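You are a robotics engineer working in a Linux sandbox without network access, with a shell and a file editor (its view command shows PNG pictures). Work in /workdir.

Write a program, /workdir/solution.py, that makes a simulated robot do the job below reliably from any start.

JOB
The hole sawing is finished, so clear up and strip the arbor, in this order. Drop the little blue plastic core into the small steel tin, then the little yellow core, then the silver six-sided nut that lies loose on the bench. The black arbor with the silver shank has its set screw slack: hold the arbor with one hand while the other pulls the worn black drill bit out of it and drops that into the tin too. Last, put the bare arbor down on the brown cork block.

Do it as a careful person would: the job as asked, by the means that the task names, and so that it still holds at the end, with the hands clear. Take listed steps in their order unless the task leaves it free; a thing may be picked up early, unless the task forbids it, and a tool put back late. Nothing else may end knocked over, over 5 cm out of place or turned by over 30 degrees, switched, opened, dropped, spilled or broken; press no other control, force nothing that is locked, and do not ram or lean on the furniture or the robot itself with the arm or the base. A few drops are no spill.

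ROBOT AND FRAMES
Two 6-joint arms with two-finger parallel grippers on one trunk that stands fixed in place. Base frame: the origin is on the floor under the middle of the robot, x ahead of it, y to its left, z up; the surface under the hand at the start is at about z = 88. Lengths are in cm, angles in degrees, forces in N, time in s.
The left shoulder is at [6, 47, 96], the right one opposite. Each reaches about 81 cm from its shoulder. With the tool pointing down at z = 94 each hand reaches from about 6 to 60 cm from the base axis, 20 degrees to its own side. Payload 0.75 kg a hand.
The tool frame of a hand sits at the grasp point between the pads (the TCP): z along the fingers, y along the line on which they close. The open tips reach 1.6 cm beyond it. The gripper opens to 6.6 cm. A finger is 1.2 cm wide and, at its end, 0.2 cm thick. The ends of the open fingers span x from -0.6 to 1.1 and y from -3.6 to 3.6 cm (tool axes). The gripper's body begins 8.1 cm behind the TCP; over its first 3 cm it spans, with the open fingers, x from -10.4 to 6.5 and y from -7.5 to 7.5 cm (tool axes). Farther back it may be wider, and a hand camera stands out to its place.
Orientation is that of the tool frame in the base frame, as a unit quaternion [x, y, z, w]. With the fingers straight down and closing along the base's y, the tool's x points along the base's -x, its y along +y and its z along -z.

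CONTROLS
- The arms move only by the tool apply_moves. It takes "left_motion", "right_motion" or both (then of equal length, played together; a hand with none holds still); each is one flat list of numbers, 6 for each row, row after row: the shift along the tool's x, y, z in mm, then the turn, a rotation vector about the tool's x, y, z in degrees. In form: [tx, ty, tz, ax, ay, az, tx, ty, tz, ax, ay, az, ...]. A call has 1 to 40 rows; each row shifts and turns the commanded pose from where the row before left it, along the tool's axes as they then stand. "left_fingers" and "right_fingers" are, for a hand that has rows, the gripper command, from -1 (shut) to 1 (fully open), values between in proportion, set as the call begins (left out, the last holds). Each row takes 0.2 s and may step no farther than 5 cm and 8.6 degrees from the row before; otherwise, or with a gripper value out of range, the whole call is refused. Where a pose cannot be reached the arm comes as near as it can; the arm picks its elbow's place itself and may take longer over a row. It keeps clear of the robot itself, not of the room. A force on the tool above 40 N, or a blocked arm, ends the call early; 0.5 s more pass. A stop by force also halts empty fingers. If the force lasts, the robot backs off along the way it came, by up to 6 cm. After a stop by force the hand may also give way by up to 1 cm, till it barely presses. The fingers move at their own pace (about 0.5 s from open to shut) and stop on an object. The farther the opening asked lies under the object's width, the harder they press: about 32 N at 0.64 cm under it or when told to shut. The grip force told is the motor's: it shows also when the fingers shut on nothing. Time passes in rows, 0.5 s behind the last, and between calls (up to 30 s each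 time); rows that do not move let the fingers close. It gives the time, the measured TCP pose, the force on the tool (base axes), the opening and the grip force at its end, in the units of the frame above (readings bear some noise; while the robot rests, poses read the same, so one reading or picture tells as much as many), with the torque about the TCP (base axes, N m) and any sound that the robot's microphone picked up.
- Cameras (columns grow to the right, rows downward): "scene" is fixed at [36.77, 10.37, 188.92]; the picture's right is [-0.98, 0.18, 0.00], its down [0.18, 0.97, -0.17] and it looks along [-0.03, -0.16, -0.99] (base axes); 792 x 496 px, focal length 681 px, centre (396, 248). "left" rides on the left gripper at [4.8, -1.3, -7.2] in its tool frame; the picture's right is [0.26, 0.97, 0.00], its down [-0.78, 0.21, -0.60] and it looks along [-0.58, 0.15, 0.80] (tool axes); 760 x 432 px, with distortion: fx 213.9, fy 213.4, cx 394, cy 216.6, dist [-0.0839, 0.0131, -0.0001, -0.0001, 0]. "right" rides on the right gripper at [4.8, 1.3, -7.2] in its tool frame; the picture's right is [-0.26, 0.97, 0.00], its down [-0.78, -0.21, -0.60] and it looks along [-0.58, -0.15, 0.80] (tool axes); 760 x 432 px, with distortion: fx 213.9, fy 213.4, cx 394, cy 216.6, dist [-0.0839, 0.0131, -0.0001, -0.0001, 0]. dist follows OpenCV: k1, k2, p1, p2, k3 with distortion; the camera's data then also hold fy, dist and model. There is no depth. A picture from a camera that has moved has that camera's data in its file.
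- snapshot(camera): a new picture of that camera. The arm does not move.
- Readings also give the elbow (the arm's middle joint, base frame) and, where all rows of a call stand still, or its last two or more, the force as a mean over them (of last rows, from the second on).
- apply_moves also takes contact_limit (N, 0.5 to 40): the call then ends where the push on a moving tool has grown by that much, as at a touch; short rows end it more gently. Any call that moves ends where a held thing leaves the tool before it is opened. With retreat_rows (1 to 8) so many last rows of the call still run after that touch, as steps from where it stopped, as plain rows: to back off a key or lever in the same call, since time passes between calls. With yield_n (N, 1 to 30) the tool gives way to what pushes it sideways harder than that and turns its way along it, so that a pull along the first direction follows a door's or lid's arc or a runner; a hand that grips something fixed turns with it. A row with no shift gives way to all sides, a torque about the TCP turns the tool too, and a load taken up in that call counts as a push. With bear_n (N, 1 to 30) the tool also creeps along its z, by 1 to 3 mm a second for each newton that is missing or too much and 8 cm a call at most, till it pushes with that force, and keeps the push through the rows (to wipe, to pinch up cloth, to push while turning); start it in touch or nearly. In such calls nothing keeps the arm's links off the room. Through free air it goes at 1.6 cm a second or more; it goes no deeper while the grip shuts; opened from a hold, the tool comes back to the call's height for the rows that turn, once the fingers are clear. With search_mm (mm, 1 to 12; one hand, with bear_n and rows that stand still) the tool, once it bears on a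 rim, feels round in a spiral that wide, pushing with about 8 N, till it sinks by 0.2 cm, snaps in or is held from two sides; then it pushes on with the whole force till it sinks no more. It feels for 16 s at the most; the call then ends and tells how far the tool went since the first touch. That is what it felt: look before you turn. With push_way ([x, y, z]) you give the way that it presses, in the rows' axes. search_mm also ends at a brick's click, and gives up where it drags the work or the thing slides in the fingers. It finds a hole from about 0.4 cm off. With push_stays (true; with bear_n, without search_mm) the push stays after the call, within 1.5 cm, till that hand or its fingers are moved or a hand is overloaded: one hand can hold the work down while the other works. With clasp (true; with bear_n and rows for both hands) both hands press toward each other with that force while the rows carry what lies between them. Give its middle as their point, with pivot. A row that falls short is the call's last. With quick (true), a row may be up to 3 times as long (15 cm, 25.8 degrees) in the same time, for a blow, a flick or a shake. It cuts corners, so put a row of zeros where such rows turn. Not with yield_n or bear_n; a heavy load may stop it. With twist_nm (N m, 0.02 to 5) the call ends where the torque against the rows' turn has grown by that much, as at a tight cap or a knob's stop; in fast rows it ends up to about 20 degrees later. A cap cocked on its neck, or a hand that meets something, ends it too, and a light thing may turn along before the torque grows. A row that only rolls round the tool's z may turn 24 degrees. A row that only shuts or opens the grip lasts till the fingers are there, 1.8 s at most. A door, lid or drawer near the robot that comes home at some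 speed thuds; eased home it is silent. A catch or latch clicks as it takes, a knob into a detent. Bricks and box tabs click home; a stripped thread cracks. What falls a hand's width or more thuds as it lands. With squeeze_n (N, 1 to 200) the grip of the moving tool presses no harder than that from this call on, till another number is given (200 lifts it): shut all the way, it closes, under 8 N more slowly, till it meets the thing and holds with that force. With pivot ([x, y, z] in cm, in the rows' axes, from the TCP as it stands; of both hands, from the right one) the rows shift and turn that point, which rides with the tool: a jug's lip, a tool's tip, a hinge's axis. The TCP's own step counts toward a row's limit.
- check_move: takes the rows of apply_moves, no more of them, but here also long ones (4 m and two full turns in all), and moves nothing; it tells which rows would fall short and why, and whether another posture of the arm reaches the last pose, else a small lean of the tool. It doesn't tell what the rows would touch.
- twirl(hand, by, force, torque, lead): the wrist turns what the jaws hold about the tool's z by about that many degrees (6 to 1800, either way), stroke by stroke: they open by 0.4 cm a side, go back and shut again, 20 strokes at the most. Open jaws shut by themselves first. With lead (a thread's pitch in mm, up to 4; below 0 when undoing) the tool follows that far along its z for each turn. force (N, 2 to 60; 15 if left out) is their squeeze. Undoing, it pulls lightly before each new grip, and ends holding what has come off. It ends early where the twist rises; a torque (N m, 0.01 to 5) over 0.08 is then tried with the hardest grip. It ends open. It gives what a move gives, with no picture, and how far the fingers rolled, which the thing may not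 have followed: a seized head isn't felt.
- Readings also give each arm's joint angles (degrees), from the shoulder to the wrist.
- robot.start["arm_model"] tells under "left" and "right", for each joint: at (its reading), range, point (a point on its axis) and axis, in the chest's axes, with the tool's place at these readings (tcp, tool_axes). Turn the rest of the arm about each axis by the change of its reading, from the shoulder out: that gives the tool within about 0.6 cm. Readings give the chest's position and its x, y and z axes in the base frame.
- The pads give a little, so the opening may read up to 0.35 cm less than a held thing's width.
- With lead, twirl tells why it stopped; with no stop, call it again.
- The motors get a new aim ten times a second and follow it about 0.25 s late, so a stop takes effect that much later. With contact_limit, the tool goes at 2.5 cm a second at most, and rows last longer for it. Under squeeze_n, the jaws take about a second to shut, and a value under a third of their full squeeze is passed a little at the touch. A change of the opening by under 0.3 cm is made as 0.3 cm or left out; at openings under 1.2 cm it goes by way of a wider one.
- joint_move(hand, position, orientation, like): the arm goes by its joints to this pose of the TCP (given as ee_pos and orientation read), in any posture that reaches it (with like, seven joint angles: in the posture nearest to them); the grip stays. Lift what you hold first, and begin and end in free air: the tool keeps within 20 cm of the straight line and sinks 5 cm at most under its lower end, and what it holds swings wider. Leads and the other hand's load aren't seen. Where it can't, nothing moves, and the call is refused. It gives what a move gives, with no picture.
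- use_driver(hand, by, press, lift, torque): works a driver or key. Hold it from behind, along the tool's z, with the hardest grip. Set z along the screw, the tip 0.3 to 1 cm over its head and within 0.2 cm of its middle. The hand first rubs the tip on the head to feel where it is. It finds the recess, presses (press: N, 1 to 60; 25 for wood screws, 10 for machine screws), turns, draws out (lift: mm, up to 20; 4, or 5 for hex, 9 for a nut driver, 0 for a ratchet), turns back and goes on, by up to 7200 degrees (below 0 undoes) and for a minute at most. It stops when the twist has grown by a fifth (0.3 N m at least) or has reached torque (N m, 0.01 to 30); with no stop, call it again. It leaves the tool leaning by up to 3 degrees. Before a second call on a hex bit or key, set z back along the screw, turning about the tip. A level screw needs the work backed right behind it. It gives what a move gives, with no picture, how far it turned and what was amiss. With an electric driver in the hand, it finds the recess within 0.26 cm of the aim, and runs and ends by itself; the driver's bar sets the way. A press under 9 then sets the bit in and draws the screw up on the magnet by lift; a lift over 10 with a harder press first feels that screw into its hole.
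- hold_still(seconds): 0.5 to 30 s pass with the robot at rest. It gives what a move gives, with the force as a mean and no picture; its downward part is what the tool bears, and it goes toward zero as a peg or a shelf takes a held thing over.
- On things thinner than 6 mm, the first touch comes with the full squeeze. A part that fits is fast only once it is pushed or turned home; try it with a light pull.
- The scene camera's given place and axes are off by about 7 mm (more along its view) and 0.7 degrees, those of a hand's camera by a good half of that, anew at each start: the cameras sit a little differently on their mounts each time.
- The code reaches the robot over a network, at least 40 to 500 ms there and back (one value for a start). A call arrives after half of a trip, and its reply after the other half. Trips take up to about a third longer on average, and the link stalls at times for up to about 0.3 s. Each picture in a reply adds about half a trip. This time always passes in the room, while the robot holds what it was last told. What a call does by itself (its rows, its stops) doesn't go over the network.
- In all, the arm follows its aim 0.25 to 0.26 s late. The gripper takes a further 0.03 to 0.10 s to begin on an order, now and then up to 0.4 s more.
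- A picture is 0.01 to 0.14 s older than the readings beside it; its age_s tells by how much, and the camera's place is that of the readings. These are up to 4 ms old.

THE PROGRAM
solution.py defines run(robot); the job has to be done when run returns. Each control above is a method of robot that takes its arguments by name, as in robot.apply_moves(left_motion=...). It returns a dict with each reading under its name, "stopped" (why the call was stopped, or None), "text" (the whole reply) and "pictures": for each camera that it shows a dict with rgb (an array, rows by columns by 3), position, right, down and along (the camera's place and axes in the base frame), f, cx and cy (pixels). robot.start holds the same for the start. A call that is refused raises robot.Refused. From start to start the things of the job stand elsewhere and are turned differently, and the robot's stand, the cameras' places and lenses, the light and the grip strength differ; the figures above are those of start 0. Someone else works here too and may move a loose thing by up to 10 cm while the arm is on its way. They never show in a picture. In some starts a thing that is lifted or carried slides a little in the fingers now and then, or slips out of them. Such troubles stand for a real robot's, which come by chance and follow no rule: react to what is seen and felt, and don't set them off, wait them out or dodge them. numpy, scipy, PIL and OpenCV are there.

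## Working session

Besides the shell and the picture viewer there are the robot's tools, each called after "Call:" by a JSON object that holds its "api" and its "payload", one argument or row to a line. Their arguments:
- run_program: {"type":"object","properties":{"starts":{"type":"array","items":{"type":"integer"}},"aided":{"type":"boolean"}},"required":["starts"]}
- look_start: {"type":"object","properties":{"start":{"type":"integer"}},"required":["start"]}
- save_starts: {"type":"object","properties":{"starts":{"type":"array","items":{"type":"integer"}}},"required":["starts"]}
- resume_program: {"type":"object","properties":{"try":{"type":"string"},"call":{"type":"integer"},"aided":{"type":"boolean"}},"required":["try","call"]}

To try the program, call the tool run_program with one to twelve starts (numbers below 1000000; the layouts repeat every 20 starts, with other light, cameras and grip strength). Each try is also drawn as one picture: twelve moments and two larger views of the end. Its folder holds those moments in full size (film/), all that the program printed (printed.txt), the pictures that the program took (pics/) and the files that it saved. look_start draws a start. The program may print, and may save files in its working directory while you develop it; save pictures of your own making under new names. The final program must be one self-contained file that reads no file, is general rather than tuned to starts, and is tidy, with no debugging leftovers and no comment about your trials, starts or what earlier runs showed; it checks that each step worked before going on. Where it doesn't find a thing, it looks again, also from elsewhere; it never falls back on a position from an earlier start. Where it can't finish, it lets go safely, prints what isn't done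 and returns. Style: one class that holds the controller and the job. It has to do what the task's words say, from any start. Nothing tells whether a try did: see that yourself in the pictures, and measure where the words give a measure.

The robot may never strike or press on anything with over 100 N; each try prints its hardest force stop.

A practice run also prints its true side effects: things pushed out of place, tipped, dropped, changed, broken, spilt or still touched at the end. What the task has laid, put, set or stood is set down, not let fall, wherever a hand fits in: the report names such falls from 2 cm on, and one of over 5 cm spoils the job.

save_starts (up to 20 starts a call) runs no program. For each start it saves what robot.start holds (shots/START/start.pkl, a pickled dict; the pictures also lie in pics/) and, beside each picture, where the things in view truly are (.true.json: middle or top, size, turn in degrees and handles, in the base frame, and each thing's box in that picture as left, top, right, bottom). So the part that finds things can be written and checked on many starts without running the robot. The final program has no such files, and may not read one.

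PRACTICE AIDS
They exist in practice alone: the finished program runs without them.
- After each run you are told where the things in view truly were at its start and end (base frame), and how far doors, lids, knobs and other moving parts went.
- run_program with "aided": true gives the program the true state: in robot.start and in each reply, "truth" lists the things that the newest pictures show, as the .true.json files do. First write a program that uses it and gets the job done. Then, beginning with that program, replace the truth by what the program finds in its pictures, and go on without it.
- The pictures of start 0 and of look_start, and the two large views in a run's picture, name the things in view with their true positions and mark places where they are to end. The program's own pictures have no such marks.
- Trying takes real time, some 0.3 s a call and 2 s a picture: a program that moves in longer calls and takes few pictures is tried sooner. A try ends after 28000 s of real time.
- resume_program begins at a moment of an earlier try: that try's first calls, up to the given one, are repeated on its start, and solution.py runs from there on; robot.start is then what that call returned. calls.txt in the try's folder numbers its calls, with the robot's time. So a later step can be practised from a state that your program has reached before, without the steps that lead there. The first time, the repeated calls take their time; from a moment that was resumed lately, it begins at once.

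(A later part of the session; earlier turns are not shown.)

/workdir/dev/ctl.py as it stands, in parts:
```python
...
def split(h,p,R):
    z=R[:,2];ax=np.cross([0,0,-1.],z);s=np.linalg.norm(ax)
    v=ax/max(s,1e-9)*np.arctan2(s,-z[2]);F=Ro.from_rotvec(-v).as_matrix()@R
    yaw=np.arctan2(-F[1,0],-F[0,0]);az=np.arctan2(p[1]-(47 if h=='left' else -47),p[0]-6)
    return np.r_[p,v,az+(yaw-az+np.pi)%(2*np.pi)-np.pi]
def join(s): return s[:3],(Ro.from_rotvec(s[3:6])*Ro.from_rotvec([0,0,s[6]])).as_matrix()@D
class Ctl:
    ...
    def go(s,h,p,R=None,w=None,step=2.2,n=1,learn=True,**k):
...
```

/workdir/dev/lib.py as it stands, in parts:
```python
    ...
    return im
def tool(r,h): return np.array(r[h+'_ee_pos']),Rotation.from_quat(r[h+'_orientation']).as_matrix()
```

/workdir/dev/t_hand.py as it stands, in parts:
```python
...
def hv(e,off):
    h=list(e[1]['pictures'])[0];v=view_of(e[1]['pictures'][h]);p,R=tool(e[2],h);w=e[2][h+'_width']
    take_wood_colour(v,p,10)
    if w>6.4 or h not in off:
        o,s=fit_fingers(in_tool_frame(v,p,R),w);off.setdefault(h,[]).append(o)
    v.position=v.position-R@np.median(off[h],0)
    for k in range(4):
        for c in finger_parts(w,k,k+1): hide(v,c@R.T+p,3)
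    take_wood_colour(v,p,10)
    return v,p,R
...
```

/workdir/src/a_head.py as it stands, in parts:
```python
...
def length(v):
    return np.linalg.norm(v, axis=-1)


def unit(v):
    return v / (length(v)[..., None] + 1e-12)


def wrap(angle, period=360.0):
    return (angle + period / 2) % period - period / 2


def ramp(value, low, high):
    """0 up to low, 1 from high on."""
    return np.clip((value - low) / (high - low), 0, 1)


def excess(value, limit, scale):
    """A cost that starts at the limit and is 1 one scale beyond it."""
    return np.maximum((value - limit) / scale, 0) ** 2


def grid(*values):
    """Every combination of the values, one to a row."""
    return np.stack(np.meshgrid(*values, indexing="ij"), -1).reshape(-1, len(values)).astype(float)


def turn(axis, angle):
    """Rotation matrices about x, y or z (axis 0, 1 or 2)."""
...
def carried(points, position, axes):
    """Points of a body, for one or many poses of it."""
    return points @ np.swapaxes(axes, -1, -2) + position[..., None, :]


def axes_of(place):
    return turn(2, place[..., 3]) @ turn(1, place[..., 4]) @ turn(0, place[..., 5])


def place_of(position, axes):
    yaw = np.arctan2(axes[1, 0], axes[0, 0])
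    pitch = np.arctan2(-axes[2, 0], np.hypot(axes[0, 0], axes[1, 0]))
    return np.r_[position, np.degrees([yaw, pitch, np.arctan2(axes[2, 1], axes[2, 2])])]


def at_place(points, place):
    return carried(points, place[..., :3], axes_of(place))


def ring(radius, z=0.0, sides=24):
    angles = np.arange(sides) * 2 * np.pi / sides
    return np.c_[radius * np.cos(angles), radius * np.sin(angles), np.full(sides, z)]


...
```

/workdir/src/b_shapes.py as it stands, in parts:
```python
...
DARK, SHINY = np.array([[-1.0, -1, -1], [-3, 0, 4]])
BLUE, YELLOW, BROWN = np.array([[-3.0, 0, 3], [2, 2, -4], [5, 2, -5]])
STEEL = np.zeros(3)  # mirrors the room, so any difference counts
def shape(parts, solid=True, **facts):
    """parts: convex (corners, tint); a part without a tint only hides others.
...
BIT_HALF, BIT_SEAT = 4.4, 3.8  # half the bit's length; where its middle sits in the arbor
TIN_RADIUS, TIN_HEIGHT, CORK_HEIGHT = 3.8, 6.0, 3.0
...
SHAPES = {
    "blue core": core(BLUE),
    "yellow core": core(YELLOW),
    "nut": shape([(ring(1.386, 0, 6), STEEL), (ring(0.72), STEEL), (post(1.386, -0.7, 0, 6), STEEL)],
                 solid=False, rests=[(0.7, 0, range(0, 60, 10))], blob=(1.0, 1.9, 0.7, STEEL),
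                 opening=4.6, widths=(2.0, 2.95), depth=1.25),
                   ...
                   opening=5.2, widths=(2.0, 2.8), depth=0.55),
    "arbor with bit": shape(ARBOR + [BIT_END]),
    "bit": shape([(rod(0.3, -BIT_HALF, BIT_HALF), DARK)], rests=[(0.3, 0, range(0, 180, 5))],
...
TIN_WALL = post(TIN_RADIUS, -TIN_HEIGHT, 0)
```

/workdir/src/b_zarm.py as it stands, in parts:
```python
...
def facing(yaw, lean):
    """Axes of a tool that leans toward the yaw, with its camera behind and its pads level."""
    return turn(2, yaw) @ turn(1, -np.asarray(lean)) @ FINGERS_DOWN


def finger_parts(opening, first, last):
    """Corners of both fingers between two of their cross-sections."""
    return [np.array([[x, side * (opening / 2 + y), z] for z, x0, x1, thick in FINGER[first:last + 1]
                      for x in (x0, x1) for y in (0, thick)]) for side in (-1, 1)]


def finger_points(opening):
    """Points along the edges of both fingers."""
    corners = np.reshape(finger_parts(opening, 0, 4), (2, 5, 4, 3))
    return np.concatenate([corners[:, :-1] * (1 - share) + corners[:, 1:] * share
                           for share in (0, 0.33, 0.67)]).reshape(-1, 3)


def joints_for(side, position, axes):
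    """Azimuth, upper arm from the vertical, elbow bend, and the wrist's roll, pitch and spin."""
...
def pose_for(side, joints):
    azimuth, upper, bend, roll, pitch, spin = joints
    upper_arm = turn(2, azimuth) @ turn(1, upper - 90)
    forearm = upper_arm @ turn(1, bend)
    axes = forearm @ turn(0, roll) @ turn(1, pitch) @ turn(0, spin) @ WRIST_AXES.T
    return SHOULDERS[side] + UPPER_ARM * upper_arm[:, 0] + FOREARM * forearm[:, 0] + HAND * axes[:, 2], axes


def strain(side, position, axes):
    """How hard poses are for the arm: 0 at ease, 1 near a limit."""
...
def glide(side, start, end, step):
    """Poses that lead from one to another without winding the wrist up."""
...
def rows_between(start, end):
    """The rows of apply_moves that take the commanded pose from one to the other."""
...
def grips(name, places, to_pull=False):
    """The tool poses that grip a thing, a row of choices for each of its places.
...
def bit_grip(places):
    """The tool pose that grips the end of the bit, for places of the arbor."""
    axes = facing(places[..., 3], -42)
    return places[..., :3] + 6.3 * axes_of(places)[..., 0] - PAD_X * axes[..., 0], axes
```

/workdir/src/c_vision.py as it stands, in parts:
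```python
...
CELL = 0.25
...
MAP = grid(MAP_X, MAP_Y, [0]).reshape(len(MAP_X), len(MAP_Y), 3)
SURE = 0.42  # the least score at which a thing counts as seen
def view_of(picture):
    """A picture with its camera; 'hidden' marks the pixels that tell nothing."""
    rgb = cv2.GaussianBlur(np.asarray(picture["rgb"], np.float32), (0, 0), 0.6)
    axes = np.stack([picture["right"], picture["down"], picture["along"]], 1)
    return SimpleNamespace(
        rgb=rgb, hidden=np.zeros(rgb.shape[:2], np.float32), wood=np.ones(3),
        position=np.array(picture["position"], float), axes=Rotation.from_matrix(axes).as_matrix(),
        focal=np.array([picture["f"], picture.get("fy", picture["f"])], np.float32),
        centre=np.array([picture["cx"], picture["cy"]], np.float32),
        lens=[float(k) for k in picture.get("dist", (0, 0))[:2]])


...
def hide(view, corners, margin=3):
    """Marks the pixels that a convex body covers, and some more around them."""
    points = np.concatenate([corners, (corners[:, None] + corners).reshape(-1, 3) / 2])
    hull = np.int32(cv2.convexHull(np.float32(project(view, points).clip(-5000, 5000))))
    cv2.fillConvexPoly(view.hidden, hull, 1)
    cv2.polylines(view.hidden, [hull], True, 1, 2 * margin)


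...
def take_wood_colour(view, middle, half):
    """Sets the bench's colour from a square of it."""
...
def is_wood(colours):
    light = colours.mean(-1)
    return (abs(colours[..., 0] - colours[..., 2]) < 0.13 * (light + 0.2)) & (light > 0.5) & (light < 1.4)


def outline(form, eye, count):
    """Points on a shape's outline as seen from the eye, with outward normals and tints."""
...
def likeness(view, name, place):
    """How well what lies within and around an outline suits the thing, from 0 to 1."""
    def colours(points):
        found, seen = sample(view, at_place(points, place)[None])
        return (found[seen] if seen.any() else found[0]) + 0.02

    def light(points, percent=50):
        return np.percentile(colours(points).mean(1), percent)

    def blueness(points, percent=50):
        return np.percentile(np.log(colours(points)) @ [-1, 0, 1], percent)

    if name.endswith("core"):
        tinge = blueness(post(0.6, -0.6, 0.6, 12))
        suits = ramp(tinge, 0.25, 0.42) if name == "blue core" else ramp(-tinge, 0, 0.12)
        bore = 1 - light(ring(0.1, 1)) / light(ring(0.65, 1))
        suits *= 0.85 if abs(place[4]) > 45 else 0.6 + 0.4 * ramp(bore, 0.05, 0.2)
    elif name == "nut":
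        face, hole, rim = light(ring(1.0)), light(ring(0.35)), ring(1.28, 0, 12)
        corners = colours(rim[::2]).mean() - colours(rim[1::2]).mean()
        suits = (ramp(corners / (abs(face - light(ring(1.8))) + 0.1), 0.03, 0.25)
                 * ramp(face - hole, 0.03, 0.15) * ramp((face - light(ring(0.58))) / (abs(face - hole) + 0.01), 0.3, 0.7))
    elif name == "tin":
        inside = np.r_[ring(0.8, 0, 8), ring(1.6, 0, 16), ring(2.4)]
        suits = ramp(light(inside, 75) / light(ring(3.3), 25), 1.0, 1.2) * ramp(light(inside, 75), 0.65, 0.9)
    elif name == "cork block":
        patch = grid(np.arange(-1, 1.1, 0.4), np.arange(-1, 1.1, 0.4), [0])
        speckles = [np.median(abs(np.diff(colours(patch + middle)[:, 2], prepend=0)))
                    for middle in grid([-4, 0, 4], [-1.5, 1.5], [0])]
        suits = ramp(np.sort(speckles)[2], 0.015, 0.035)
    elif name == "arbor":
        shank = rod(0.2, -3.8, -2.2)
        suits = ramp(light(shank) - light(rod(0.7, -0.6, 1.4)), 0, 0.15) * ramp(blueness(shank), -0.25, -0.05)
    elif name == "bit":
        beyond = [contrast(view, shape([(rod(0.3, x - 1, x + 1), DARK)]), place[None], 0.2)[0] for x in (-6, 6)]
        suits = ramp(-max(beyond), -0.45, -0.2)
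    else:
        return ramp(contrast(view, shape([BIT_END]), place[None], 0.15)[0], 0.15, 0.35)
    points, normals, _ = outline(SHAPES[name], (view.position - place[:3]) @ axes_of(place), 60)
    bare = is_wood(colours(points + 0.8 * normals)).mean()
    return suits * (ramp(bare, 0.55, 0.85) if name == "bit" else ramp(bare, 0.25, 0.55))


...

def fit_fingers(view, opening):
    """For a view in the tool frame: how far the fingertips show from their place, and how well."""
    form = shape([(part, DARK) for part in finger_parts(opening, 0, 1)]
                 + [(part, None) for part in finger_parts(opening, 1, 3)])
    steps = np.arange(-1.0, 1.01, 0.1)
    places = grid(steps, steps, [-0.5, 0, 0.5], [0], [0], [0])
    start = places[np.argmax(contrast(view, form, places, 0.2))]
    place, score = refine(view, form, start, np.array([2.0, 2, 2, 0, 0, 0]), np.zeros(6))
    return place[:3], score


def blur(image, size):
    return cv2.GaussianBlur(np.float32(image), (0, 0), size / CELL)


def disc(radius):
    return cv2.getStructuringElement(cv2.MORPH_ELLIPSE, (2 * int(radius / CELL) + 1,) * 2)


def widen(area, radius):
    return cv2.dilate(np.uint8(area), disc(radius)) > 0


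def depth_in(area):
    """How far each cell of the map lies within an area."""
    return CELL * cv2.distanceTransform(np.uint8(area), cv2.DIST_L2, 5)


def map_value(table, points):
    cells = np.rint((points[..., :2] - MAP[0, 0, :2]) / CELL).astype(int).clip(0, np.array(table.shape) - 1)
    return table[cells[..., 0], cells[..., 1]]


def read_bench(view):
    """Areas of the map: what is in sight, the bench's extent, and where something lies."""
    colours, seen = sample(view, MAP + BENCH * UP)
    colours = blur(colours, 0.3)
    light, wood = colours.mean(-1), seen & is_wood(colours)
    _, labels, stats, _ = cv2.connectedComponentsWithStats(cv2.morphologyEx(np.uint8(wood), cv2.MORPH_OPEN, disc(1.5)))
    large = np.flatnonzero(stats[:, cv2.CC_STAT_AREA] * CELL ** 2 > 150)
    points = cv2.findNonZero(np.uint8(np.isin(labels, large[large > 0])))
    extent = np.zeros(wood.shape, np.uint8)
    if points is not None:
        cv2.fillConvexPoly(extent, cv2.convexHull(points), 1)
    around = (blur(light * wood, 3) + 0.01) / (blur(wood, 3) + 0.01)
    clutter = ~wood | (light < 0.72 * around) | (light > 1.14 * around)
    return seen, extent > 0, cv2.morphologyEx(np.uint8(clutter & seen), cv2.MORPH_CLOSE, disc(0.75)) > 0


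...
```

View /tmp/a.png

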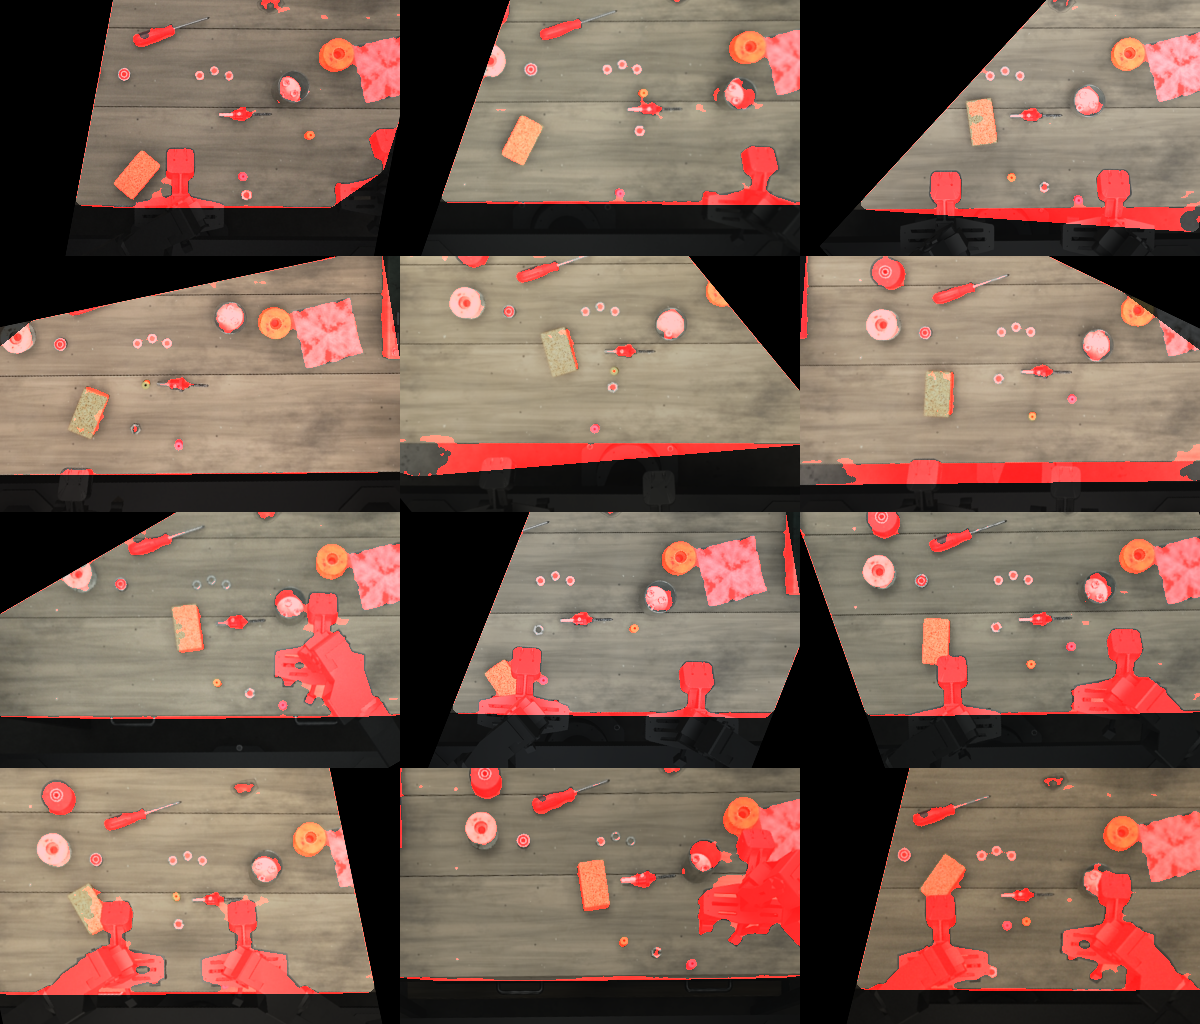

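```bash
cd /workdir; python3 - <<'E'
s=open('src/b_shapes.py').read()
s=s.replace("np.array([[-3.0, 0, 3], [2, 2, -4], [5, 2, -5]])","np.array([[-4.0, 0, 4], [3, 3, -6], [8, 3, -8]])")
open('src/b_shapes.py','w').write(s)
s=open('src/c_vision.py').read()
s=s.replace('''        inside = np.r_[ring(0.8, 0, 8), ring(1.6, 0, 16), ring(2.4)]
        suits = ramp(light(inside, 75) / light(ring(3.3), 25), 1.0, 1.2) * ramp(light(inside, 75), 0.65, 0.9)
''','''        floor = np.r_[ring(1, 0, 8), ring(2, 0, 16), ring(3)] - TIN_HEIGHT * UP
        floor = floor[length(floor[:, :2] + (eye - floor)[:, :2] * TIN_HEIGHT / (eye[2] + TIN_HEIGHT)) < 3.2]
        suits = ramp(light(floor), 0.55, 0.85) if len(floor) > 10 else 1.0
''')
s=s.replace('''    if name.endswith("core"):
        tinge''','''    eye = (view.position - place[:3]) @ axes_of(place)
    if name.endswith("core"):
        tinge''')
s=s.replace("outline(SHAPES[name], (view.position - place[:3]) @ axes_of(place), 60)","outline(SHAPES[name], eye, 60)")
s=s.replace('''    colours = blur(colours, 0.3)
    light, wood = colours.mean(-1), seen & is_wood(colours)
''','''    light, wood = colours.mean(-1), seen & is_wood(blur(colours, 0.3))
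''')
s=s.replace('''    clutter = ~wood | (light < 0.72 * around) | (light > 1.14 * around)
    return seen, extent > 0, cv2.morphologyEx(np.uint8(clutter & seen), cv2.MORPH_CLOSE, disc(0.75)) > 0
''','''    odd = seen & (~wood | (blur(light, 0.3) < 0.72 * around) | (light > 1.17 * around))
    clutter = cv2.morphologyEx(cv2.morphologyEx(np.uint8(odd), cv2.MORPH_CLOSE, disc(0.75)), cv2.MORPH_OPEN, disc(0.25))
    return seen, extent > 0, clutter > 0


def footprint(view, name, place):
    """The area of the map that a thing covers in a view from above."""
    area = np.zeros(MAP.shape[:2], np.uint8)
    for corners, _ in SHAPES[name].parts:
        rays = at_place(corners, place) - view.position
        points = view.position + rays * (BENCH - view.position[2]) / rays[:, 2:]
        cells = np.rint((points - MAP[0, 0])[:, 1::-1] / CELL).astype(np.int32)
        cv2.fillConvexPoly(area, cv2.convexHull(cells), 1)
    return area > 0
''')
open('src/c_vision.py','w').write(s)
E
cat > src/d_job.py <<'E'


# ---------------------------------------------------------------- the job

SIDES = ("left", "right")
PARKS = {"left": (np.array([12.0, 24, 106]), facing(-80, 0)),
         "right": (np.array([12.0, -24, 106]), facing(80, 0))}
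# How far a joint's command has to lead it, going down and going up; refined as the arm moves.
LEADS = np.array([[-0.2, -2.0, -1.2, -0.2, -0.3, -0.3], [0.2, 0.0, 0.0, 0.2, 0.2, 0.3]])
CLUTTER_HEIGHT = 3.2
HIGH, LOW = 8.0, 4.2  # of a hand and its load above the bench, to pass over the tin or the rest
TOO_HARD = 1.6  # the strain from which a thing counts as out of reach
TRIES = 14


class Job:
    """Drives both arms and does the job."""

    def __init__(self, robot):
        self.robot = robot
        self.reply = robot.start
        self.arms = {}
        for side in SIDES:
            position, axes = self.pose(side)
            view = view_of(robot.start["pictures"][side])
            self.arms[side] = SimpleNamespace(
                command=(position, axes), leads=LEADS.copy(), parked=False, load=None,
                camera=((view.position - position) @ axes, axes.T @ view.axes), mounts=[])
        self.scene = None  # the last view from above, with the areas of the map read from it
        self.shift = np.zeros(3)  # what the hand cameras say has to be added to its places
        self.room = None  # for each cell of the map, the distance to what lies on the bench
        self.places = {}
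        self.misses = []  # (name, place) where the scene camera saw a thing that wasn't there
        self.left_over_tin = set()

    # ------------------------------------------------------------ the steps

    def work(self):
        steps = [("the blue core is not in the tin", lambda: self.clear_away("blue core")),
                 ("the yellow core is not in the tin", lambda: self.clear_away("yellow core")),
                 ("the nut is not in the tin", lambda: self.clear_away("nut")),
                 ("the bit is not out of the arbor", self.strip_arbor),
                 ("the bit is not in the tin", lambda: self.clear_away("bit")),
                 ("the arbor is not on the cork block", self.lay_arbor)]
        try:
            while steps:
                self.persist(steps[0][1])
                steps.pop(0)
        except RuntimeError as trouble:
            print(f"Giving up: {trouble}. Not done: " + "; ".join(text for text, _ in steps) + ".")
        for side in SIDES:
            try:
                self.persist(lambda: self.withdraw(side))
            except RuntimeError:
                print(f"The {side} hand could not be withdrawn.")

    def persist(self, step):
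        """Calls a step, which does what comes next, till it finds that it is done."""
        for _ in range(TRIES):
            try:
                if step():
                    return
            except (InterruptedError, self.robot.Refused) as mishap:
                print(f"Trying again: {mishap}")
        raise RuntimeError("too many tries")

    def clear_away(self, name):
        if name in self.left_over_tin:
            if self.survey(name, only_new=True) is None:
                return True
            self.left_over_tin.remove(name)
        if self.fetch("right", name):
            self.drop_in_tin("right")
        return False

    def strip_arbor(self):
        if self.arms["right"].load and self.arms["right"].load.name == "bit":
            self.set_down("right", *self.pose("right"), BENCH)
        return self.fetch("left", "arbor", to_pull=True) and self.pull_bit()

    def lay_arbor(self):
        if not self.holder("arbor") and self.arbor_on_cork():
            return True
        if self.fetch("left", "arbor"):
            self.lay_on_cork("left")
        return False

    def withdraw(self, side):
        if self.arms[side].load:
            self.set_down(side, *self.free_spot(side, 0), BENCH)
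        self.stand_aside(side)
        return True

    # ------------------------------------------------------------ handling

    def holder(self, name):
        return next((side for side, arm in self.arms.items() if arm.load and arm.load.name == name), None)

    def fetch(self, taker, name, to_pull=False):
        """Takes a thing, or brings it to where that hand can. Tells whether the hand has it."""
        side = self.holder(name)
        if side is None:
            place = self.find(name)
            ease = {hand: strain(hand, *grips(name, place)).min()
                    for hand, arm in self.arms.items() if not arm.load}
            direct = strain(taker, *grips(name, place, to_pull)).min() < TOO_HARD
            side = taker if direct else min(ease, key=ease.get)
            if ease[side] > 3 * TOO_HARD:
                self.misses.append((name, place - np.r_[self.shift, 0, 0, 0]))
                raise InterruptedError(f"the {name} seems out of reach")
            self.pick(side, name, place, to_pull and direct)
        load = self.arms[side].load
        if side == taker and (load.to_pull or not to_pull):
            return True
        spot = self.free_spot(side, 0, lambda places: strain(taker, *grips(name, places, to_pull)).min(-1))
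        self.set_down(side, *spot, BENCH)
        return False

    def pick(self, side, name, place, to_pull):
        form, arm = SHAPES[name], self.arms[side]
        position, axes = self.best_grip(side, name, place, to_pull)
        self.travel(side, position - 8 * axes[:, 2], axes, FULL_OPENING)
        place = self.confirm(side, name, place)
        position, axes = self.best_grip(side, name, place, to_pull, axes)
        if abs(wrap(place_of(position, self.pose(side)[1].T @ axes)[3])) > 25:
            self.reach(side, position - 8 * axes[:, 2], axes)
        for distance in (3.8, 1.2):
            self.reach(side, position - distance * axes[:, 2], axes, opening=form.opening)
            place = self.follow(side, name, place)
            positions, choices = grips(name, place, to_pull)
            nearest = np.argmin(length((choices - axes).reshape(-1, 9)))
            position, axes = positions[nearest], choices[nearest]
        if form.depth > 1:
            self.reach(side, position + 0.7 * UP, axes)
            self.touch(side, position - 0.8 * UP, axes)
        else:
            self.reach(side, position, axes)
        self.take_hold(side, name, place)
        arm.load.to_pull = to_pull
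        position, axes = self.pose(side)
        self.move(side, [(position + 2.5 * UP, axes)])

    def take_hold(self, side, name, place):
        """Shuts the fingers on a thing and notes how it sits in them."""
        position, axes = self.pose(side)
        low, high = SHAPES[name].widths
        if not low < self.set_fingers(side, 0) < high:
            self.set_fingers(side, SHAPES[name].opening)
            raise InterruptedError(f"the fingers did not close on the {name}")
        self.arms[side].load = SimpleNamespace(
            name=name, position=(place[:3] - position) @ axes * [1, 0, 1], axes=axes.T @ axes_of(place),
            tool_axes=axes, place=place, to_pull=False)

    def let_go(self, side, gap):
        self.arms[side].load = None
        self.set_fingers(side, self.reply[side + "_width"] + gap)

    def set_down(self, side, position, axes, level):
        """Brings the load over a pose, lowers it till it rests on the level, and lets go."""
        position = position + (level - self.lowest(side, position, axes, load_only=True)) * UP
        self.travel(side, position + (BENCH + LOW - level) * UP, axes)
        self.reach(side, position + 1.0 * UP, axes)
        self.touch(side, position - 1.8 * UP, axes)
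        name, place = self.arms[side].load.name, self.load_place(side)
        self.let_go(side, 2.6)
        self.places[name] = place
        self.move(side, [(self.pose(side)[0] + 2.5 * UP, axes)])

    def drop_in_tin(self, side):
        name = self.arms[side].load.name
        tin = self.known("tin")
        offset, axes = self.best_release(side, tin)
        bottom = self.lowest(side, offset, axes)
        above = offset + max(HIGH - TIN_HEIGHT - bottom, 0) * UP
        if name == "bit":
            above[:2] -= 0.5 * (self.load_place(side, offset, axes)[:2] + self.bit_end(side, axes))
        distance = max(7.0, (HIGH - TIN_HEIGHT - self.lowest(side, np.zeros(3), axes)) / -axes[2, 2])
        self.travel(side, tin[:3] - distance * axes[:, 2], axes)
        tin = self.confirm(side, "tin", tin)
        for goal in (above, offset):
            self.reach(side, tin[:3] + goal, axes)
            tin = self.follow(side, "tin", tin)
        if length((self.pose(side)[0] - tin[:3] - offset)[:2]) > 0.6:
            self.reach(side, tin[:3] + offset, axes)
        self.check_loads(side)
        self.let_go(side, 1.4)
        self.left_over_tin.add(name)
        self.move(side, [(tin[:3] + offset + 2.5 * UP, axes)])

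    def bit_end(self, side, axes):
        """Where the held bit's lower end lies from its middle, seen from above."""
        along = (axes @ self.arms[side].load.axes)[:, 0]
        return -np.sign(along[2]) * BIT_HALF * along[:2]

    def pull_bit(self):
        """The left hand holds the arbor low over the bench and the right one draws the bit."""
        def pulling(places):
            position, axes = bit_grip(places)
            drawn = position + 7 * axes_of(places)[..., 0]
            return sum(self.cost("right", at, axes, 3.0) for at in (position, drawn, position - 8 * axes[..., 2])) / 2

        self.stand_aside("right")
        self.travel("left", *self.free_spot("left", LOW, pulling))
        arbor = self.load_place("left")
        position, axes = bit_grip(arbor)
        self.travel("right", position - 8 * axes[:, 2], axes, FULL_OPENING)
        for distance, radius in ((4.0, 2.5), (1.8, 1.0), (0.0, 0.6)):
            self.check_loads("left")
            arbor = self.follow("right", "arbor with bit", arbor, radius)
            position, axes = bit_grip(arbor)
            self.reach("right", position - distance * axes[:, 2], axes, opening=SHAPES["bit"].opening)
        along = axes_of(arbor)[:, 0]
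        self.take_hold("right", "bit", np.r_[arbor[:3] + BIT_SEAT * along, arbor[3:]])
        self.move("right", [(self.pose("right")[0] + 7 * along, axes)], step=0.6)
        self.check_loads("left")
        self.stand_aside("left")
        return True

    def lay_on_cork(self, side):
        load = self.arms[side].load
        cork = self.known("cork block")
        turns = np.arange(0, 360, 5.0)
        positions, choices = self.poses_with_load(side, cork, turns)
        across = np.sin(np.radians(turns + load.place[3] - cork[3])) ** 2
        best = np.argmin(strain(side, positions, choices) + 1.5 * across ** 2 + 0.3 * across
                         + self.crowding(side, positions, choices, 5.0))
        offset, axes = positions[best] - cork[:3], choices[best]
        lift = (LOW - CORK_HEIGHT) * UP
        self.travel(side, cork[:3] + offset + lift - 4 * unit(axes[:, 2] * [1, 1, 0]), axes)
        cork = self.confirm(side, "cork block", cork)
        self.reach(side, cork[:3] + offset + lift, axes)
        cork = self.follow(side, "cork block", cork)
        self.set_down(side, cork[:3] + offset, axes, BENCH + CORK_HEIGHT)

    def arbor_on_cork(self):
        cork = self.survey("cork block")
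        if cork is None:
            cork = self.known("cork block")
        view, seen = self.scene.view, cork - np.r_[self.shift, 0, 0, 0]
        return self.places["arbor"][2] > BENCH + CORK_HEIGHT

    # ------------------------------------------------------------ planning

    def load_place(self, side, position=None, axes=None):
        load = self.arms[side].load
        if position is None:
            position, axes = self.pose(side)
        return place_of(position + axes @ load.position, axes @ load.axes)

    def load_points(self, side):
        """The load's corners in the tool frame."""
        load = self.arms[side].load
        if not load:
            return np.zeros((0, 3))
        return carried(SHAPES["arbor with bit" if load.to_pull else load.name].corners, load.position, load.axes)

    def lowest(self, side, position, axes, load_only=False):
        """The height of the lowest point of a hand and its load."""
        points = self.load_points(side)
        if not load_only:
            points = np.r_[points, finger_points(3.0), HAND_BODY]
        return carried(points, position, axes)[..., 2].min(-1)

    def clearance(self, points):
        """How far points are from the tin's wall and from whatever else lies on the bench."""
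        gap = np.maximum(map_value(self.room, points - self.shift), points[..., 2] - BENCH - CLUTTER_HEIGHT)
        if "tin" in self.places:
            offset = points - self.places["tin"][:3]
            gap = np.minimum(gap, np.maximum(abs(length(offset[..., :2]) - TIN_RADIUS), offset[..., 2]))
        return gap

    def crowding(self, side, positions, axes, opening):
        """A cost for poses that bring the hand near to things."""
        fingers = self.clearance(carried(finger_points(opening), positions, axes)).min(-1)
        body = carried(HAND_BODY, positions, axes)
        body = np.minimum(self.clearance(body), body[..., 2] - BENCH).min(-1)
        return excess(-fingers, -1.4, 1.0) + excess(-body, -2.6, 1.3)

    def cost(self, side, positions, axes, opening):
        return strain(side, positions, axes) + self.crowding(side, positions, axes, opening)

    def best_grip(self, side, name, place, to_pull, near=None):
        positions, axes = grips(name, place, to_pull)
        costs = (self.cost(side, positions, axes, SHAPES[name].opening)
                 + 0.5 * self.cost(side, positions - 8 * axes[..., 2], axes, FULL_OPENING)
                 + 2.0 * (axes[:, 2, 0] + (0.45 if name == "bit" else 0.15)) ** 2)
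        if near is not None:
            costs += 0.5 * length((axes - near).reshape(-1, 9))
        return positions[np.argmin(costs)], axes[np.argmin(costs)]

    def poses_with_load(self, side, spots, turns):
        """Tool poses that stand the load on spots, as it lay but turned about the vertical."""
        load = self.arms[side].load
        axes = turn(2, turns) @ load.tool_axes
        middle = load.position + load.axes @ [-0.5 if load.name == "arbor" else 0, 0, 0]
        height = -self.lowest(side, -axes @ middle, axes, load_only=True)
        return spots[..., :3] + height[..., None] * UP - axes @ middle, axes

    def free_spot(self, side, lift, next_cost=None):
        """A pose that has the load over free bench, where what comes next is easy too."""
        load = self.arms[side].load
        choices = grid(np.arange(24, 52, 2.0), np.arange(-15, 19, 3.0), [BENCH + lift], np.arange(0, 360, 15))
        free = map_value(self.scene.free, choices - np.r_[self.shift, 0])
        choices, free = choices[free > min(3, free.max() - 1)], free[free > min(3, free.max() - 1)]
        positions, axes = self.poses_with_load(side, choices, choices[:, 3])
        places = np.c_[positions + axes @ load.position, choices[:, 3] + load.place[3],
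                       np.tile(load.place[4:], (len(choices), 1))]
        points = carried(self.load_points(side)[::5], positions, axes) - self.shift
        costs = (self.cost(side, positions, axes, 5.0) + excess(-free, -6.5, 2.5)
                 + excess(-map_value(self.scene.free, points).min(-1), -3.5, 2)
                 + 0.01 * length(positions - self.pose(side)[0]))
        if next_cost:
            costs += next_cost(places)
        return positions[np.argmin(costs)], axes[np.argmin(costs)]

    def best_release(self, side, tin):
        """From where to drop the load: the tool's offset from the rim's middle, and its axes."""
        load = self.arms[side].load
        choices = grid(range(0, 360, 10), range(-65, 66, 5), [-1.0, -0.3, 0.5])
        axes = facing(choices[:, 0], choices[:, 1])
        offsets = choices[:, 2:] * UP - axes @ load.position
        costs = 0.25 * choices[:, 2] + ((choices[:, 1] - 15) / 70) ** 2
        if load.name == "bit":
            # Slanted, so that it falls to lie across the tin.
            slant = np.degrees(np.arccos(abs((axes @ load.axes)[:, 2, 0])))
            offsets += 1.8 * UP
            costs += ((slant - 20) / 14) ** 2 + excess(slant, 35, 3)
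        costs += (self.cost(side, tin[:3] + offsets, axes, self.reply[side + "_width"] + 1.4)
                  + 0.7 * strain(side, tin[:3] + offsets + 4 * UP, axes))
        return offsets[np.argmin(costs)], axes[np.argmin(costs)]

    # ------------------------------------------------------------ looking

    def known(self, name):
        return self.places[name] if name in self.places else self.find(name)

    def find(self, name):
        """Where a thing lies, as seen from above or else by a hand."""
        for _ in range(2):
            place = self.survey(name)
            if place is None:
                place = self.look_around(name)
            if place is not None:
                return place
        raise RuntimeError(f"the {name} is nowhere to be seen")

    def survey(self, name, only_new=False):
        """Clears the scene camera's view, maps the bench and looks for a thing on it."""
        for side in sorted(SIDES, key=lambda hand: bool(self.arms[hand].load)):
            self.stand_aside(side)
        view = view_of(self.robot.snapshot(camera="scene")["pictures"]["scene"])
        for side in SIDES:
            self.hide_arm(view, side)
        take_wood_colour(view, (48, 0), 18)
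        seen, extent, clutter = read_bench(view)
        if self.scene:
            extent, clutter = extent | self.scene.extent, np.where(seen, clutter, self.scene.clutter)
        self.scene = SimpleNamespace(view=view, extent=extent, clutter=clutter, others=[])
        for other in ("tin", "cork block"):
            self.places[other] = self.best_seen(view, other, 0.05, self.shift)
            if self.places[other] is None:
                del self.places[other]
            else:
                clutter |= footprint(view, other, self.places[other] - np.r_[self.shift, 0, 0, 0])
        if name in ("tin", "cork block"):
            place = self.places.get(name)
        else:
            place = self.best_seen(view, name, 0.05, self.shift, only_new)
            if place is not None:
                clutter = clutter & ~widen(footprint(view, name, place - np.r_[self.shift, 0, 0, 0]), 0.8)
        self.scene.clutter = clutter
        self.scene.free = depth_in(extent & ~clutter)
        self.room = depth_in(~(clutter & extent)) - depth_in(clutter & extent)
        return place

    def best_seen(self, view, name, doubt, shift, only_new=False):
        """The likeliest place of a thing in a view, passing over those that proved wrong."""
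        if name != "tin" and "tin" in self.places:
            hide(view, at_place(TIN_WALL, self.places["tin"]) - shift, 1)
        hands = {"tin": ["right"], "cork block": ["left"]}.get(name, SIDES)
        ranked = []
        for place, score in find_all(view, name, widen(self.scene.extent, 1), doubt):
            misses = sum(what == name and length((at - place)[:2]) < 1.5 for what, at in self.misses)
            distance = min(length(place[:3] - SHOULDERS[hand]) for hand in hands)
            score *= 1 - 0.6 * ramp(distance, 72, 82)
            self.scene.others.append((name, place))
            if score > 0.8 * SURE and misses < (1 if only_new else 3):
                ranked.append((score * 0.6 ** misses, place + np.r_[shift, 0, 0, 0]))
        return max(ranked, key=lambda entry: entry[0])[1] if ranked else None

    def look_around(self, name):
        """Looks for a thing with the free hands, from above the bench."""
        for side, outward in (("right", -1), ("left", 1)):
            if self.arms[side].load:
                continue
            for x, y, yaw in ((30, 30, 20), (36, 16, 35), (28, 4, 60), (42, 28, 0)):
                self.travel(side, np.array([x, outward * y, BENCH + 16]), facing(-outward * yaw, 0), FULL_OPENING)
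                place = self.best_seen(self.hand_view(side, np.array([x + 8, outward * y])), name, 0.8, np.zeros(3))
                if place is not None:
                    return place
            self.stand_aside(side)
        return None

    def hide_arm(self, view, side):
        position, axes = self.pose(side)
        hand = np.r_[finger_points(self.reply[side + "_width"]), HAND_BODY, self.load_points(side)]
        wrist, elbow = position - HAND * axes[:, 2], np.array(self.reply[side + "_elbow"])
        link = grid([-4, 4], [-4, 4], [0])
        hide(view, np.r_[carried(hand[::2], position, axes), link + wrist] - self.shift, 14)
        hide(view, np.r_[link + wrist, link + elbow] - self.shift, 14)

    def hand_view(self, side, near):
        """A picture from a hand, its camera's place set right by where the fingertips show."""
        arm, opening = self.arms[side], self.reply[side + "_width"]
        view = view_of(self.robot.snapshot(camera=side)["pictures"][side])
        take_wood_colour(view, near, 10)
        own = SimpleNamespace(**{**vars(view), "position": arm.camera[0], "axes": arm.camera[1]})
        if not arm.load and opening > FULL_OPENING - 0.2:
            arm.mounts.append(fit_fingers(own, FULL_OPENING))
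        best = sorted(arm.mounts, key=lambda fit: -fit[1])[:3]
        offset = np.median([fit[0] for fit in best if fit[1] > best[0][1] - 0.05] or [np.zeros(3)], 0)
        own.position = own.position - offset
        view.position = view.position - self.pose(side)[1] @ offset
        for first in range(len(FINGER) - 1):
            for part in finger_parts(opening, first, first + 1):
                hide(own, part)
        if arm.load:
            for corners, _ in SHAPES[arm.load.name].parts:
                hide(own, carried(corners, arm.load.position, arm.load.axes), 8)
        take_wood_colour(view, near, 10)
        return view

    def confirm(self, side, name, place):
        """The first look with a hand at what the scene camera saw."""
        rests = [(height, pitch, yaws if len(yaws) < 10 else place[3] + np.arange(-18, 19, 6))
                 for height, pitch, yaws in SHAPES[name].rests]
        seen_at = place - np.r_[self.shift, 0, 0, 0]
        try:
            found = self.sight(side, name, place, 4.2, rests)
        except InterruptedError:
            self.misses.append((name, seen_at))
            raise
        self.misses += [(what, at) for what, at in self.scene.others
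                        if what == name and length((at - seen_at)[:2]) > 3]
        self.scene.others = [entry for entry in self.scene.others if entry[0] != name]
        change = (found - place)[:3] * [1, 1, 0]
        if name not in ("tin", "cork block") and length(self.shift + change) < 3.5:
            self.shift = self.shift + change
            for other in self.places.keys() - {name}:
                self.places[other] = self.places[other] + np.r_[change, 0, 0, 0]
        return found

    def follow(self, side, name, place, radius=1.2):
        """Another look at a thing from nearer by."""
        upright = name == "tin" or name.endswith("core") and abs(place[4]) < 45
        pitch = place[4] if name == "arbor with bit" else min((rest[1] for rest in SHAPES[name].rests),
                                                               key=lambda rest: abs(rest - place[4]))
        yaws = place[3] + np.array([0] if upright else [-8, -4, 0, 4, 8])
        return self.sight(side, name, place, radius, [(place[2] - BENCH, pitch, yaws)])

    def sight(self, side, name, near, radius, rests):
        place, score = search(self.hand_view(side, near), name, near, radius, rests, 0.8)
        if score < SURE or abs(place[2] - near[2]) > 2.0:
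            self.places.pop(name, None)
            raise InterruptedError(f"the {side} hand does not see the {name} where it was")
        self.places[name] = place
        return place

    # ------------------------------------------------------------ moving

    def pose(self, side):
        return (np.array(self.reply[side + "_ee_pos"], float),
                Rotation.from_quat(self.reply[side + "_orientation"]).as_matrix())

    def check_loads(self, needed):
        """Notes what has slipped out of the fingers."""
        for side, arm in self.arms.items():
            if arm.load and self.reply[side + "_width"] < 0.5 * SHAPES[arm.load.name].widths[0]:
                name, place = arm.load.name, self.load_place(side)
                arm.load = None
                print(f"The {name} slipped out of the {side} hand.")
                if "tin" in self.places and length((place - self.places["tin"])[:2]) < TIN_RADIUS + 2:
                    self.left_over_tin.add(name)
        if needed and not self.arms[needed].load:
            raise InterruptedError(f"the {needed} hand is empty")

    def send(self, side, rows, opening=None):
        arm = self.arms[side]
        arm.parked, loaded = False, bool(arm.load)
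        order = {side + "_motion": [float(number) for number in np.ravel(rows)]}
        if opening is not None:
            order[side + "_fingers"] = float(np.clip(2 * opening / FULL_OPENING - 1, -1, 1))
        self.reply = self.robot.apply_moves(**order)
        stopped = self.reply["stopped"]
        if stopped:
            arm.command = self.pose(side)
            self.reply = self.robot.hold_still(seconds=1.0)
        self.check_loads(side if loaded else None)
        if stopped:
            raise InterruptedError(stopped)

    def set_fingers(self, side, opening):
        self.send(side, np.zeros((3, 6)), opening)
        return self.reply[side + "_width"]

    def move(self, side, poses, step=2.2, opening=None, start=None):
        """Runs the tool through the poses, leading each joint by what it is known to lag."""
        arm, each = self.arms[side], np.arange(6)
        began = joints = joints_for(side, *self.pose(side))
        pose, command = start or self.pose(side), arm.command
        if start:
            joints = joints_for(side, *start)
        lead, rising, rows = wrap(joints_for(side, *command) - joints), np.zeros(6, int), []
        for goal in poses:
            for aim in joints_for(side, *glide(side, pose, goal, step)):
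                change = wrap(aim - joints)
                moves = abs(change) > 0.06
                if not start:
                    rising = np.where(moves, change > 0, rising)
                    lead = np.where(moves, arm.leads[rising, each], lead)
                joints = np.where(moves, aim, joints)
                following = pose_for(side, aim + lead)
                rows += rows_between(command, following)
                command = following
            pose = goal
        rows.append(np.zeros(6))
        for first in range(0, len(rows), 40):
            self.send(side, rows[first:first + 40], opening)
        arm.command = command
        if not start:
            ended = joints_for(side, *self.pose(side))
            lag = np.clip(wrap(joints_for(side, *command) - ended), -4, 4)
            learned = wrap(ended - began) * (2 * rising - 1) > 0.1
            arm.leads[rising[learned], each[learned]] = lag[learned]

    def reach(self, side, position, axes, opening=None):
        for _ in range(2):
            self.move(side, [(position, axes)], 1.5, opening)
            if length(self.pose(side)[0] - position) < 0.2:
                break

    def touch(self, side, deepest, axes):
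        """Lowers the tool in small steps till it stops following."""
        aim, _ = self.pose(side)
        while aim[2] > deepest[2] and self.pose(side)[0][2] - aim[2] < 0.3:
            self.move(side, [(aim - 0.25 * UP, axes)], start=(aim, axes))
            aim = aim - 0.25 * UP

    def travel(self, side, position, axes, opening=None):
        """Backs off along the tool, crosses above what lies on the bench, and comes in again."""
        load = self.arms[side].load
        for height in (LOW, HIGH) if load and load.name == "arbor" else (HIGH,):
            ends = [(at - facing_to[:, 2] * max(BENCH + height - self.lowest(side, at, facing_to), 0)
                     / max(-facing_to[2, 2], 0.5), facing_to) for at, facing_to in (self.pose(side), (position, axes))]
            positions, turns = glide(side, *ends, 2.2)
            positions += np.maximum(BENCH + height - self.lowest(side, positions, turns), 0)[:, None] * UP
            points = carried(np.r_[self.load_points(side), HAND_BODY], positions, turns)
            if height == HIGH or self.clearance(points).min() > 0.5:
                break
        self.move(side, [ends[0], *zip(positions, turns), (position, axes)], 2.5, opening)

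    def stand_aside(self, side):
        """Takes a hand out of the way: off the bench if it is empty, else to its own side of it."""
        arm = self.arms[side]
        if arm.parked:
            return
        if arm.load:
            outward = 1 if side == "left" else -1
            self.travel(side, *self.free_spot(side, LOW, lambda places: excess(-outward * places[:, 1], -18, 4)))
        else:
            position, axes = PARKS[side]
            self.travel(side, position, axes)
            self.reply = self.robot.joint_move(hand=side, position=position.tolist(),
                                               orientation=Rotation.from_matrix(axes).as_quat().tolist())
            arm.command = position, axes
        arm.parked = True


def run(robot):
    Job(robot).work()
E
cat > dev/wrap.py <<'E'


# ================================================================ DEV
import pickle as _pk, time as _tm
np.set_printoptions(precision=1, suppress=True, linewidth=200)
_TN = {'tin': 'small tin', 'nut': 'arbor nut', 'arbor': 'drill arbor', 'arbor with bit': 'drill arbor', 'cork block': 'sanding block', 'bit': 'worn pilot drill bit'}
class _Rob:
    def __init__(s, r): s._r = r; s.start = r.start; s.Refused = r.Refused; s.truth = []; s.n = 0; s.fmax = 0
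    def __getattr__(s, k):
        def f(**a):
            r = getattr(s._r, k)(**a); s.n += 1
            if k == 'snapshot': s.truth = r.get('truth', [])
            else:
                s.fmax = max([s.fmax] + [length(np.array(r[h + '_wrist_force'])) for h in SIDES])
                if r['stopped']: _log('STOP', s.n, r['stopped'][:200])
            return r
        return f
_F = open('dev.txt', 'w'); _S = []
def _log(*a): print(*a, file=_F, flush=True)
_search = search
_J = None; _IN = [0]
def _err(name, pl):
    c = [np.array(t['centre']) for t in _J.robot.truth if t['name'] == _TN.get(name, 'plastic core offcut')]
    return min((pl[:3] - x for x in c), key=length) - UP * {'tin': 3, 'cork block': 1.5, 'nut': .35}.get(name, 0) if c else ''
def search(view, name, spot, radius, rests, doubt):
    pl, sc = _search(view, name, spot, radius, rests, doubt)
    if _IN[0]:
        _log(f'   {_J.robot.n} sight {name} {sc:.2f} like {likeness(view, name, pl):.2f}', pl, 'd', pl[:3] - spot[:3], 'err', _err(name, pl))
        _S.append(dict(n=_J.robot.n, name=name, spot=spot, radius=radius, rests=rests, place=pl, score=sc,
                       view=dict(vars(view), rgb=cv2.imencode('.png', np.uint8(view.rgb + .5))[1], hidden=np.packbits(view.hidden > 0))))
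    return pl, sc
_fa = find_all
def find_all(view, name, area, doubt):
    r = _fa(view, name, area, doubt); _log(f'   {_J.robot.n} all {name}', [(f'{s:.2f}', np.round(p[:2]).astype(int).tolist()) for p, s in r[:4]], 'err', _err(name, r[0][0]) if r else ''); return r
def _wrap(k):
    f = getattr(Job, k)
    def g(s, *a, **kw):
        _IN[0] += k == 'sight'
        if k != 'sight': _log(s.robot.n, 't=%.0f' % s.reply['t'], k, *[x for x in a if isinstance(x, str)], 'Fmax %.0f' % s.robot.fmax); s.robot.fmax = 0
        try: r = f(s, *a, **kw)
        except InterruptedError as e:
            if not getattr(e, 'seen', 0): _log('!!', k, e); e.seen = 1
            raise
        finally: _IN[0] -= k == 'sight'
        if k in ('best_grip', 'best_release', 'free_spot'):
            p, A = r; p = p + (a[1][:3] if k == 'best_release' else 0)
            _log('   ->', p, 'yaw %.0f lean %.0f' % (np.degrees(np.arctan2(-A[0, 1], A[1, 1])), np.degrees(np.arcsin(-A[2, 0]))), 'strain %.2f crowd %.2f' % (strain(a[0], p, A), s.crowding(a[0], p, A, 4.0)))
        if k in ('take_hold', 'touch'): _log('   at', s.pose(a[0])[0], 'w', s.reply[a[0] + '_width'], s.arms[a[0]].load.position if s.arms[a[0]].load else a[1])
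        return r
    setattr(Job, k, g)
for _k in 'sight pick best_grip best_release free_spot take_hold touch set_down drop_in_tin pull_bit lay_on_cork survey look_around let_go'.split(): _wrap(_k)
def run(robot):
    global _J
    _J = Job(_Rob(robot))
    try: _J.work()
    finally: _pk.dump(_S, open('sights.pkl', 'wb')); _log('end t=%.0f calls %d' % (_J.reply['t'], _J.robot.n), 'mounts', {h: [(f[0], round(float(f[1]), 2)) for f in _J.arms[h].mounts] for h in SIDES})
E
cat > mk.sh <<'E'
#!/bin/bash
cd /workdir
if [ "$1" = final ]; then cat src/*.py > solution.py; else cat src/*.py dev/wrap.py > solution.py; fi
python3 -c "import solution" && wc -l solution.py
E
chmod +x mk.sh; ./mk.sh; df -h /workdir | tail -1; ls src
```

```text
1178 solution.py
/dev/vda        252G  1.8G   80G   3% /
a_head.py
b_shapes.py
b_zarm.py
c_vision.py
d_job.py
```

Call:
{"api": "run_program", "payload": {
  "starts": [17],
  "aided": true
}}

```text
start 17: the program ran to its end; ended at 285 s after 146 calls; force stops 0; side effects: none; picture: runs/008_start17/film.png
truly, at the start (base frame, cm): plastic core offcut middle [29.8, 3.5, 89.0], turned -96.0 degrees; small tin middle [51.8, -5.8, 91.0], turned 97.0 degrees; plastic core offcut middle [40.6, -0.7, 89.0], turned 60.0 degrees; arbor nut middle [33.1, 13.2, 88.3], turned 15.0 degrees; drill arbor middle [45.0, 6.0, 89.4], turned 0.0 degrees; worn pilot drill bit middle [45.0, 1.7, 90.2], turned 0.0 degrees; sanding block middle [44.2, 25.2, 89.5], turned -99.0 degrees; arbor set screw middle [45.0, 5.5, 90.9], turned to 540.0 degrees (shut 0.0, open 540.0); nut middle [50.3, -6.9, 88.8], turned 117.0 degrees; nut middle [51.6, -3.9, 88.8], turned 97.0 degrees; nut middle [53.5, -6.6, 88.8], turned 137.0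 degrees; steel washer middle [55.0, 7.6, 88.1], turned -90.0 degrees; steel washer middle [55.0, 15.0, 88.1], turned -90.0 degrees; steel washer middle [56.2, 11.3, 88.1], turned -90.0 degrees; yellow carriage wheel middle [60.0, -19.0, 89.5], turned 0.0 degrees; fixings drawer middle [43.8, -16.0, 74.9], slid to 0.0 (shut 0.0, open 34.0)
truly, at the end (base frame, cm): plastic core offcut middle [53.3, -4.1, 89.7], turned 12.0 degrees; small tin middle [51.8, -5.8, 91.0], turned 97.0 degrees; plastic core offcut middle [52.3, -5.8, 89.4], turned 61.0 degrees; arbor nut middle [51.8, -6.2, 90.6], turned -36.0 degrees; drill arbor middle [44.7, 24.4, 92.3], turned 174.0 degrees; worn pilot drill bit middle [49.3, -6.1, 93.5], turned 83.0 degrees; sanding block middle [44.1, 25.2, 89.5], turned -99.0 degrees; arbor set screw middle [45.5, 24.9, 93.6], turned to 540.0 degrees (shut 0.0, open 540.0); nut middle [50.0, -7.1, 88.8], turned 118.0 degrees; fixings drawer middle [43.8, -16.0, 74.9], slid to 0.0 (shut 0.0, open 34.0)
truly, parts that move: arbor set screw turns from 0 (shut) to 540 (open) degrees: 540 at the start, 540 to 540 on the way, 540 at the end; fixings drawer slides from 0 (shut) to 340 (open) mm: 0 at the start, 0 to 0 on the way, 0 at the end; loose bearing's inner race turns from 0 (shut) to 360 (open) degrees: -0 at the start, -0 to -0 on the way, -0 at the end; bit drawer slides from 0 (shut) to 340 (open) mm: 0 at the start, 0 to 0 on the way, 0 at the end; fitted bearing's inner race turns from 0 (shut) to 360 (open) degrees: -0 at the start, -0 to -0 on the way, -0 at the end
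Trying again: the right hand does not see the blue core where it was
Trying again: the right hand does not see the tin where it was
Trying again: the left hand does not see the cork block where it was
```

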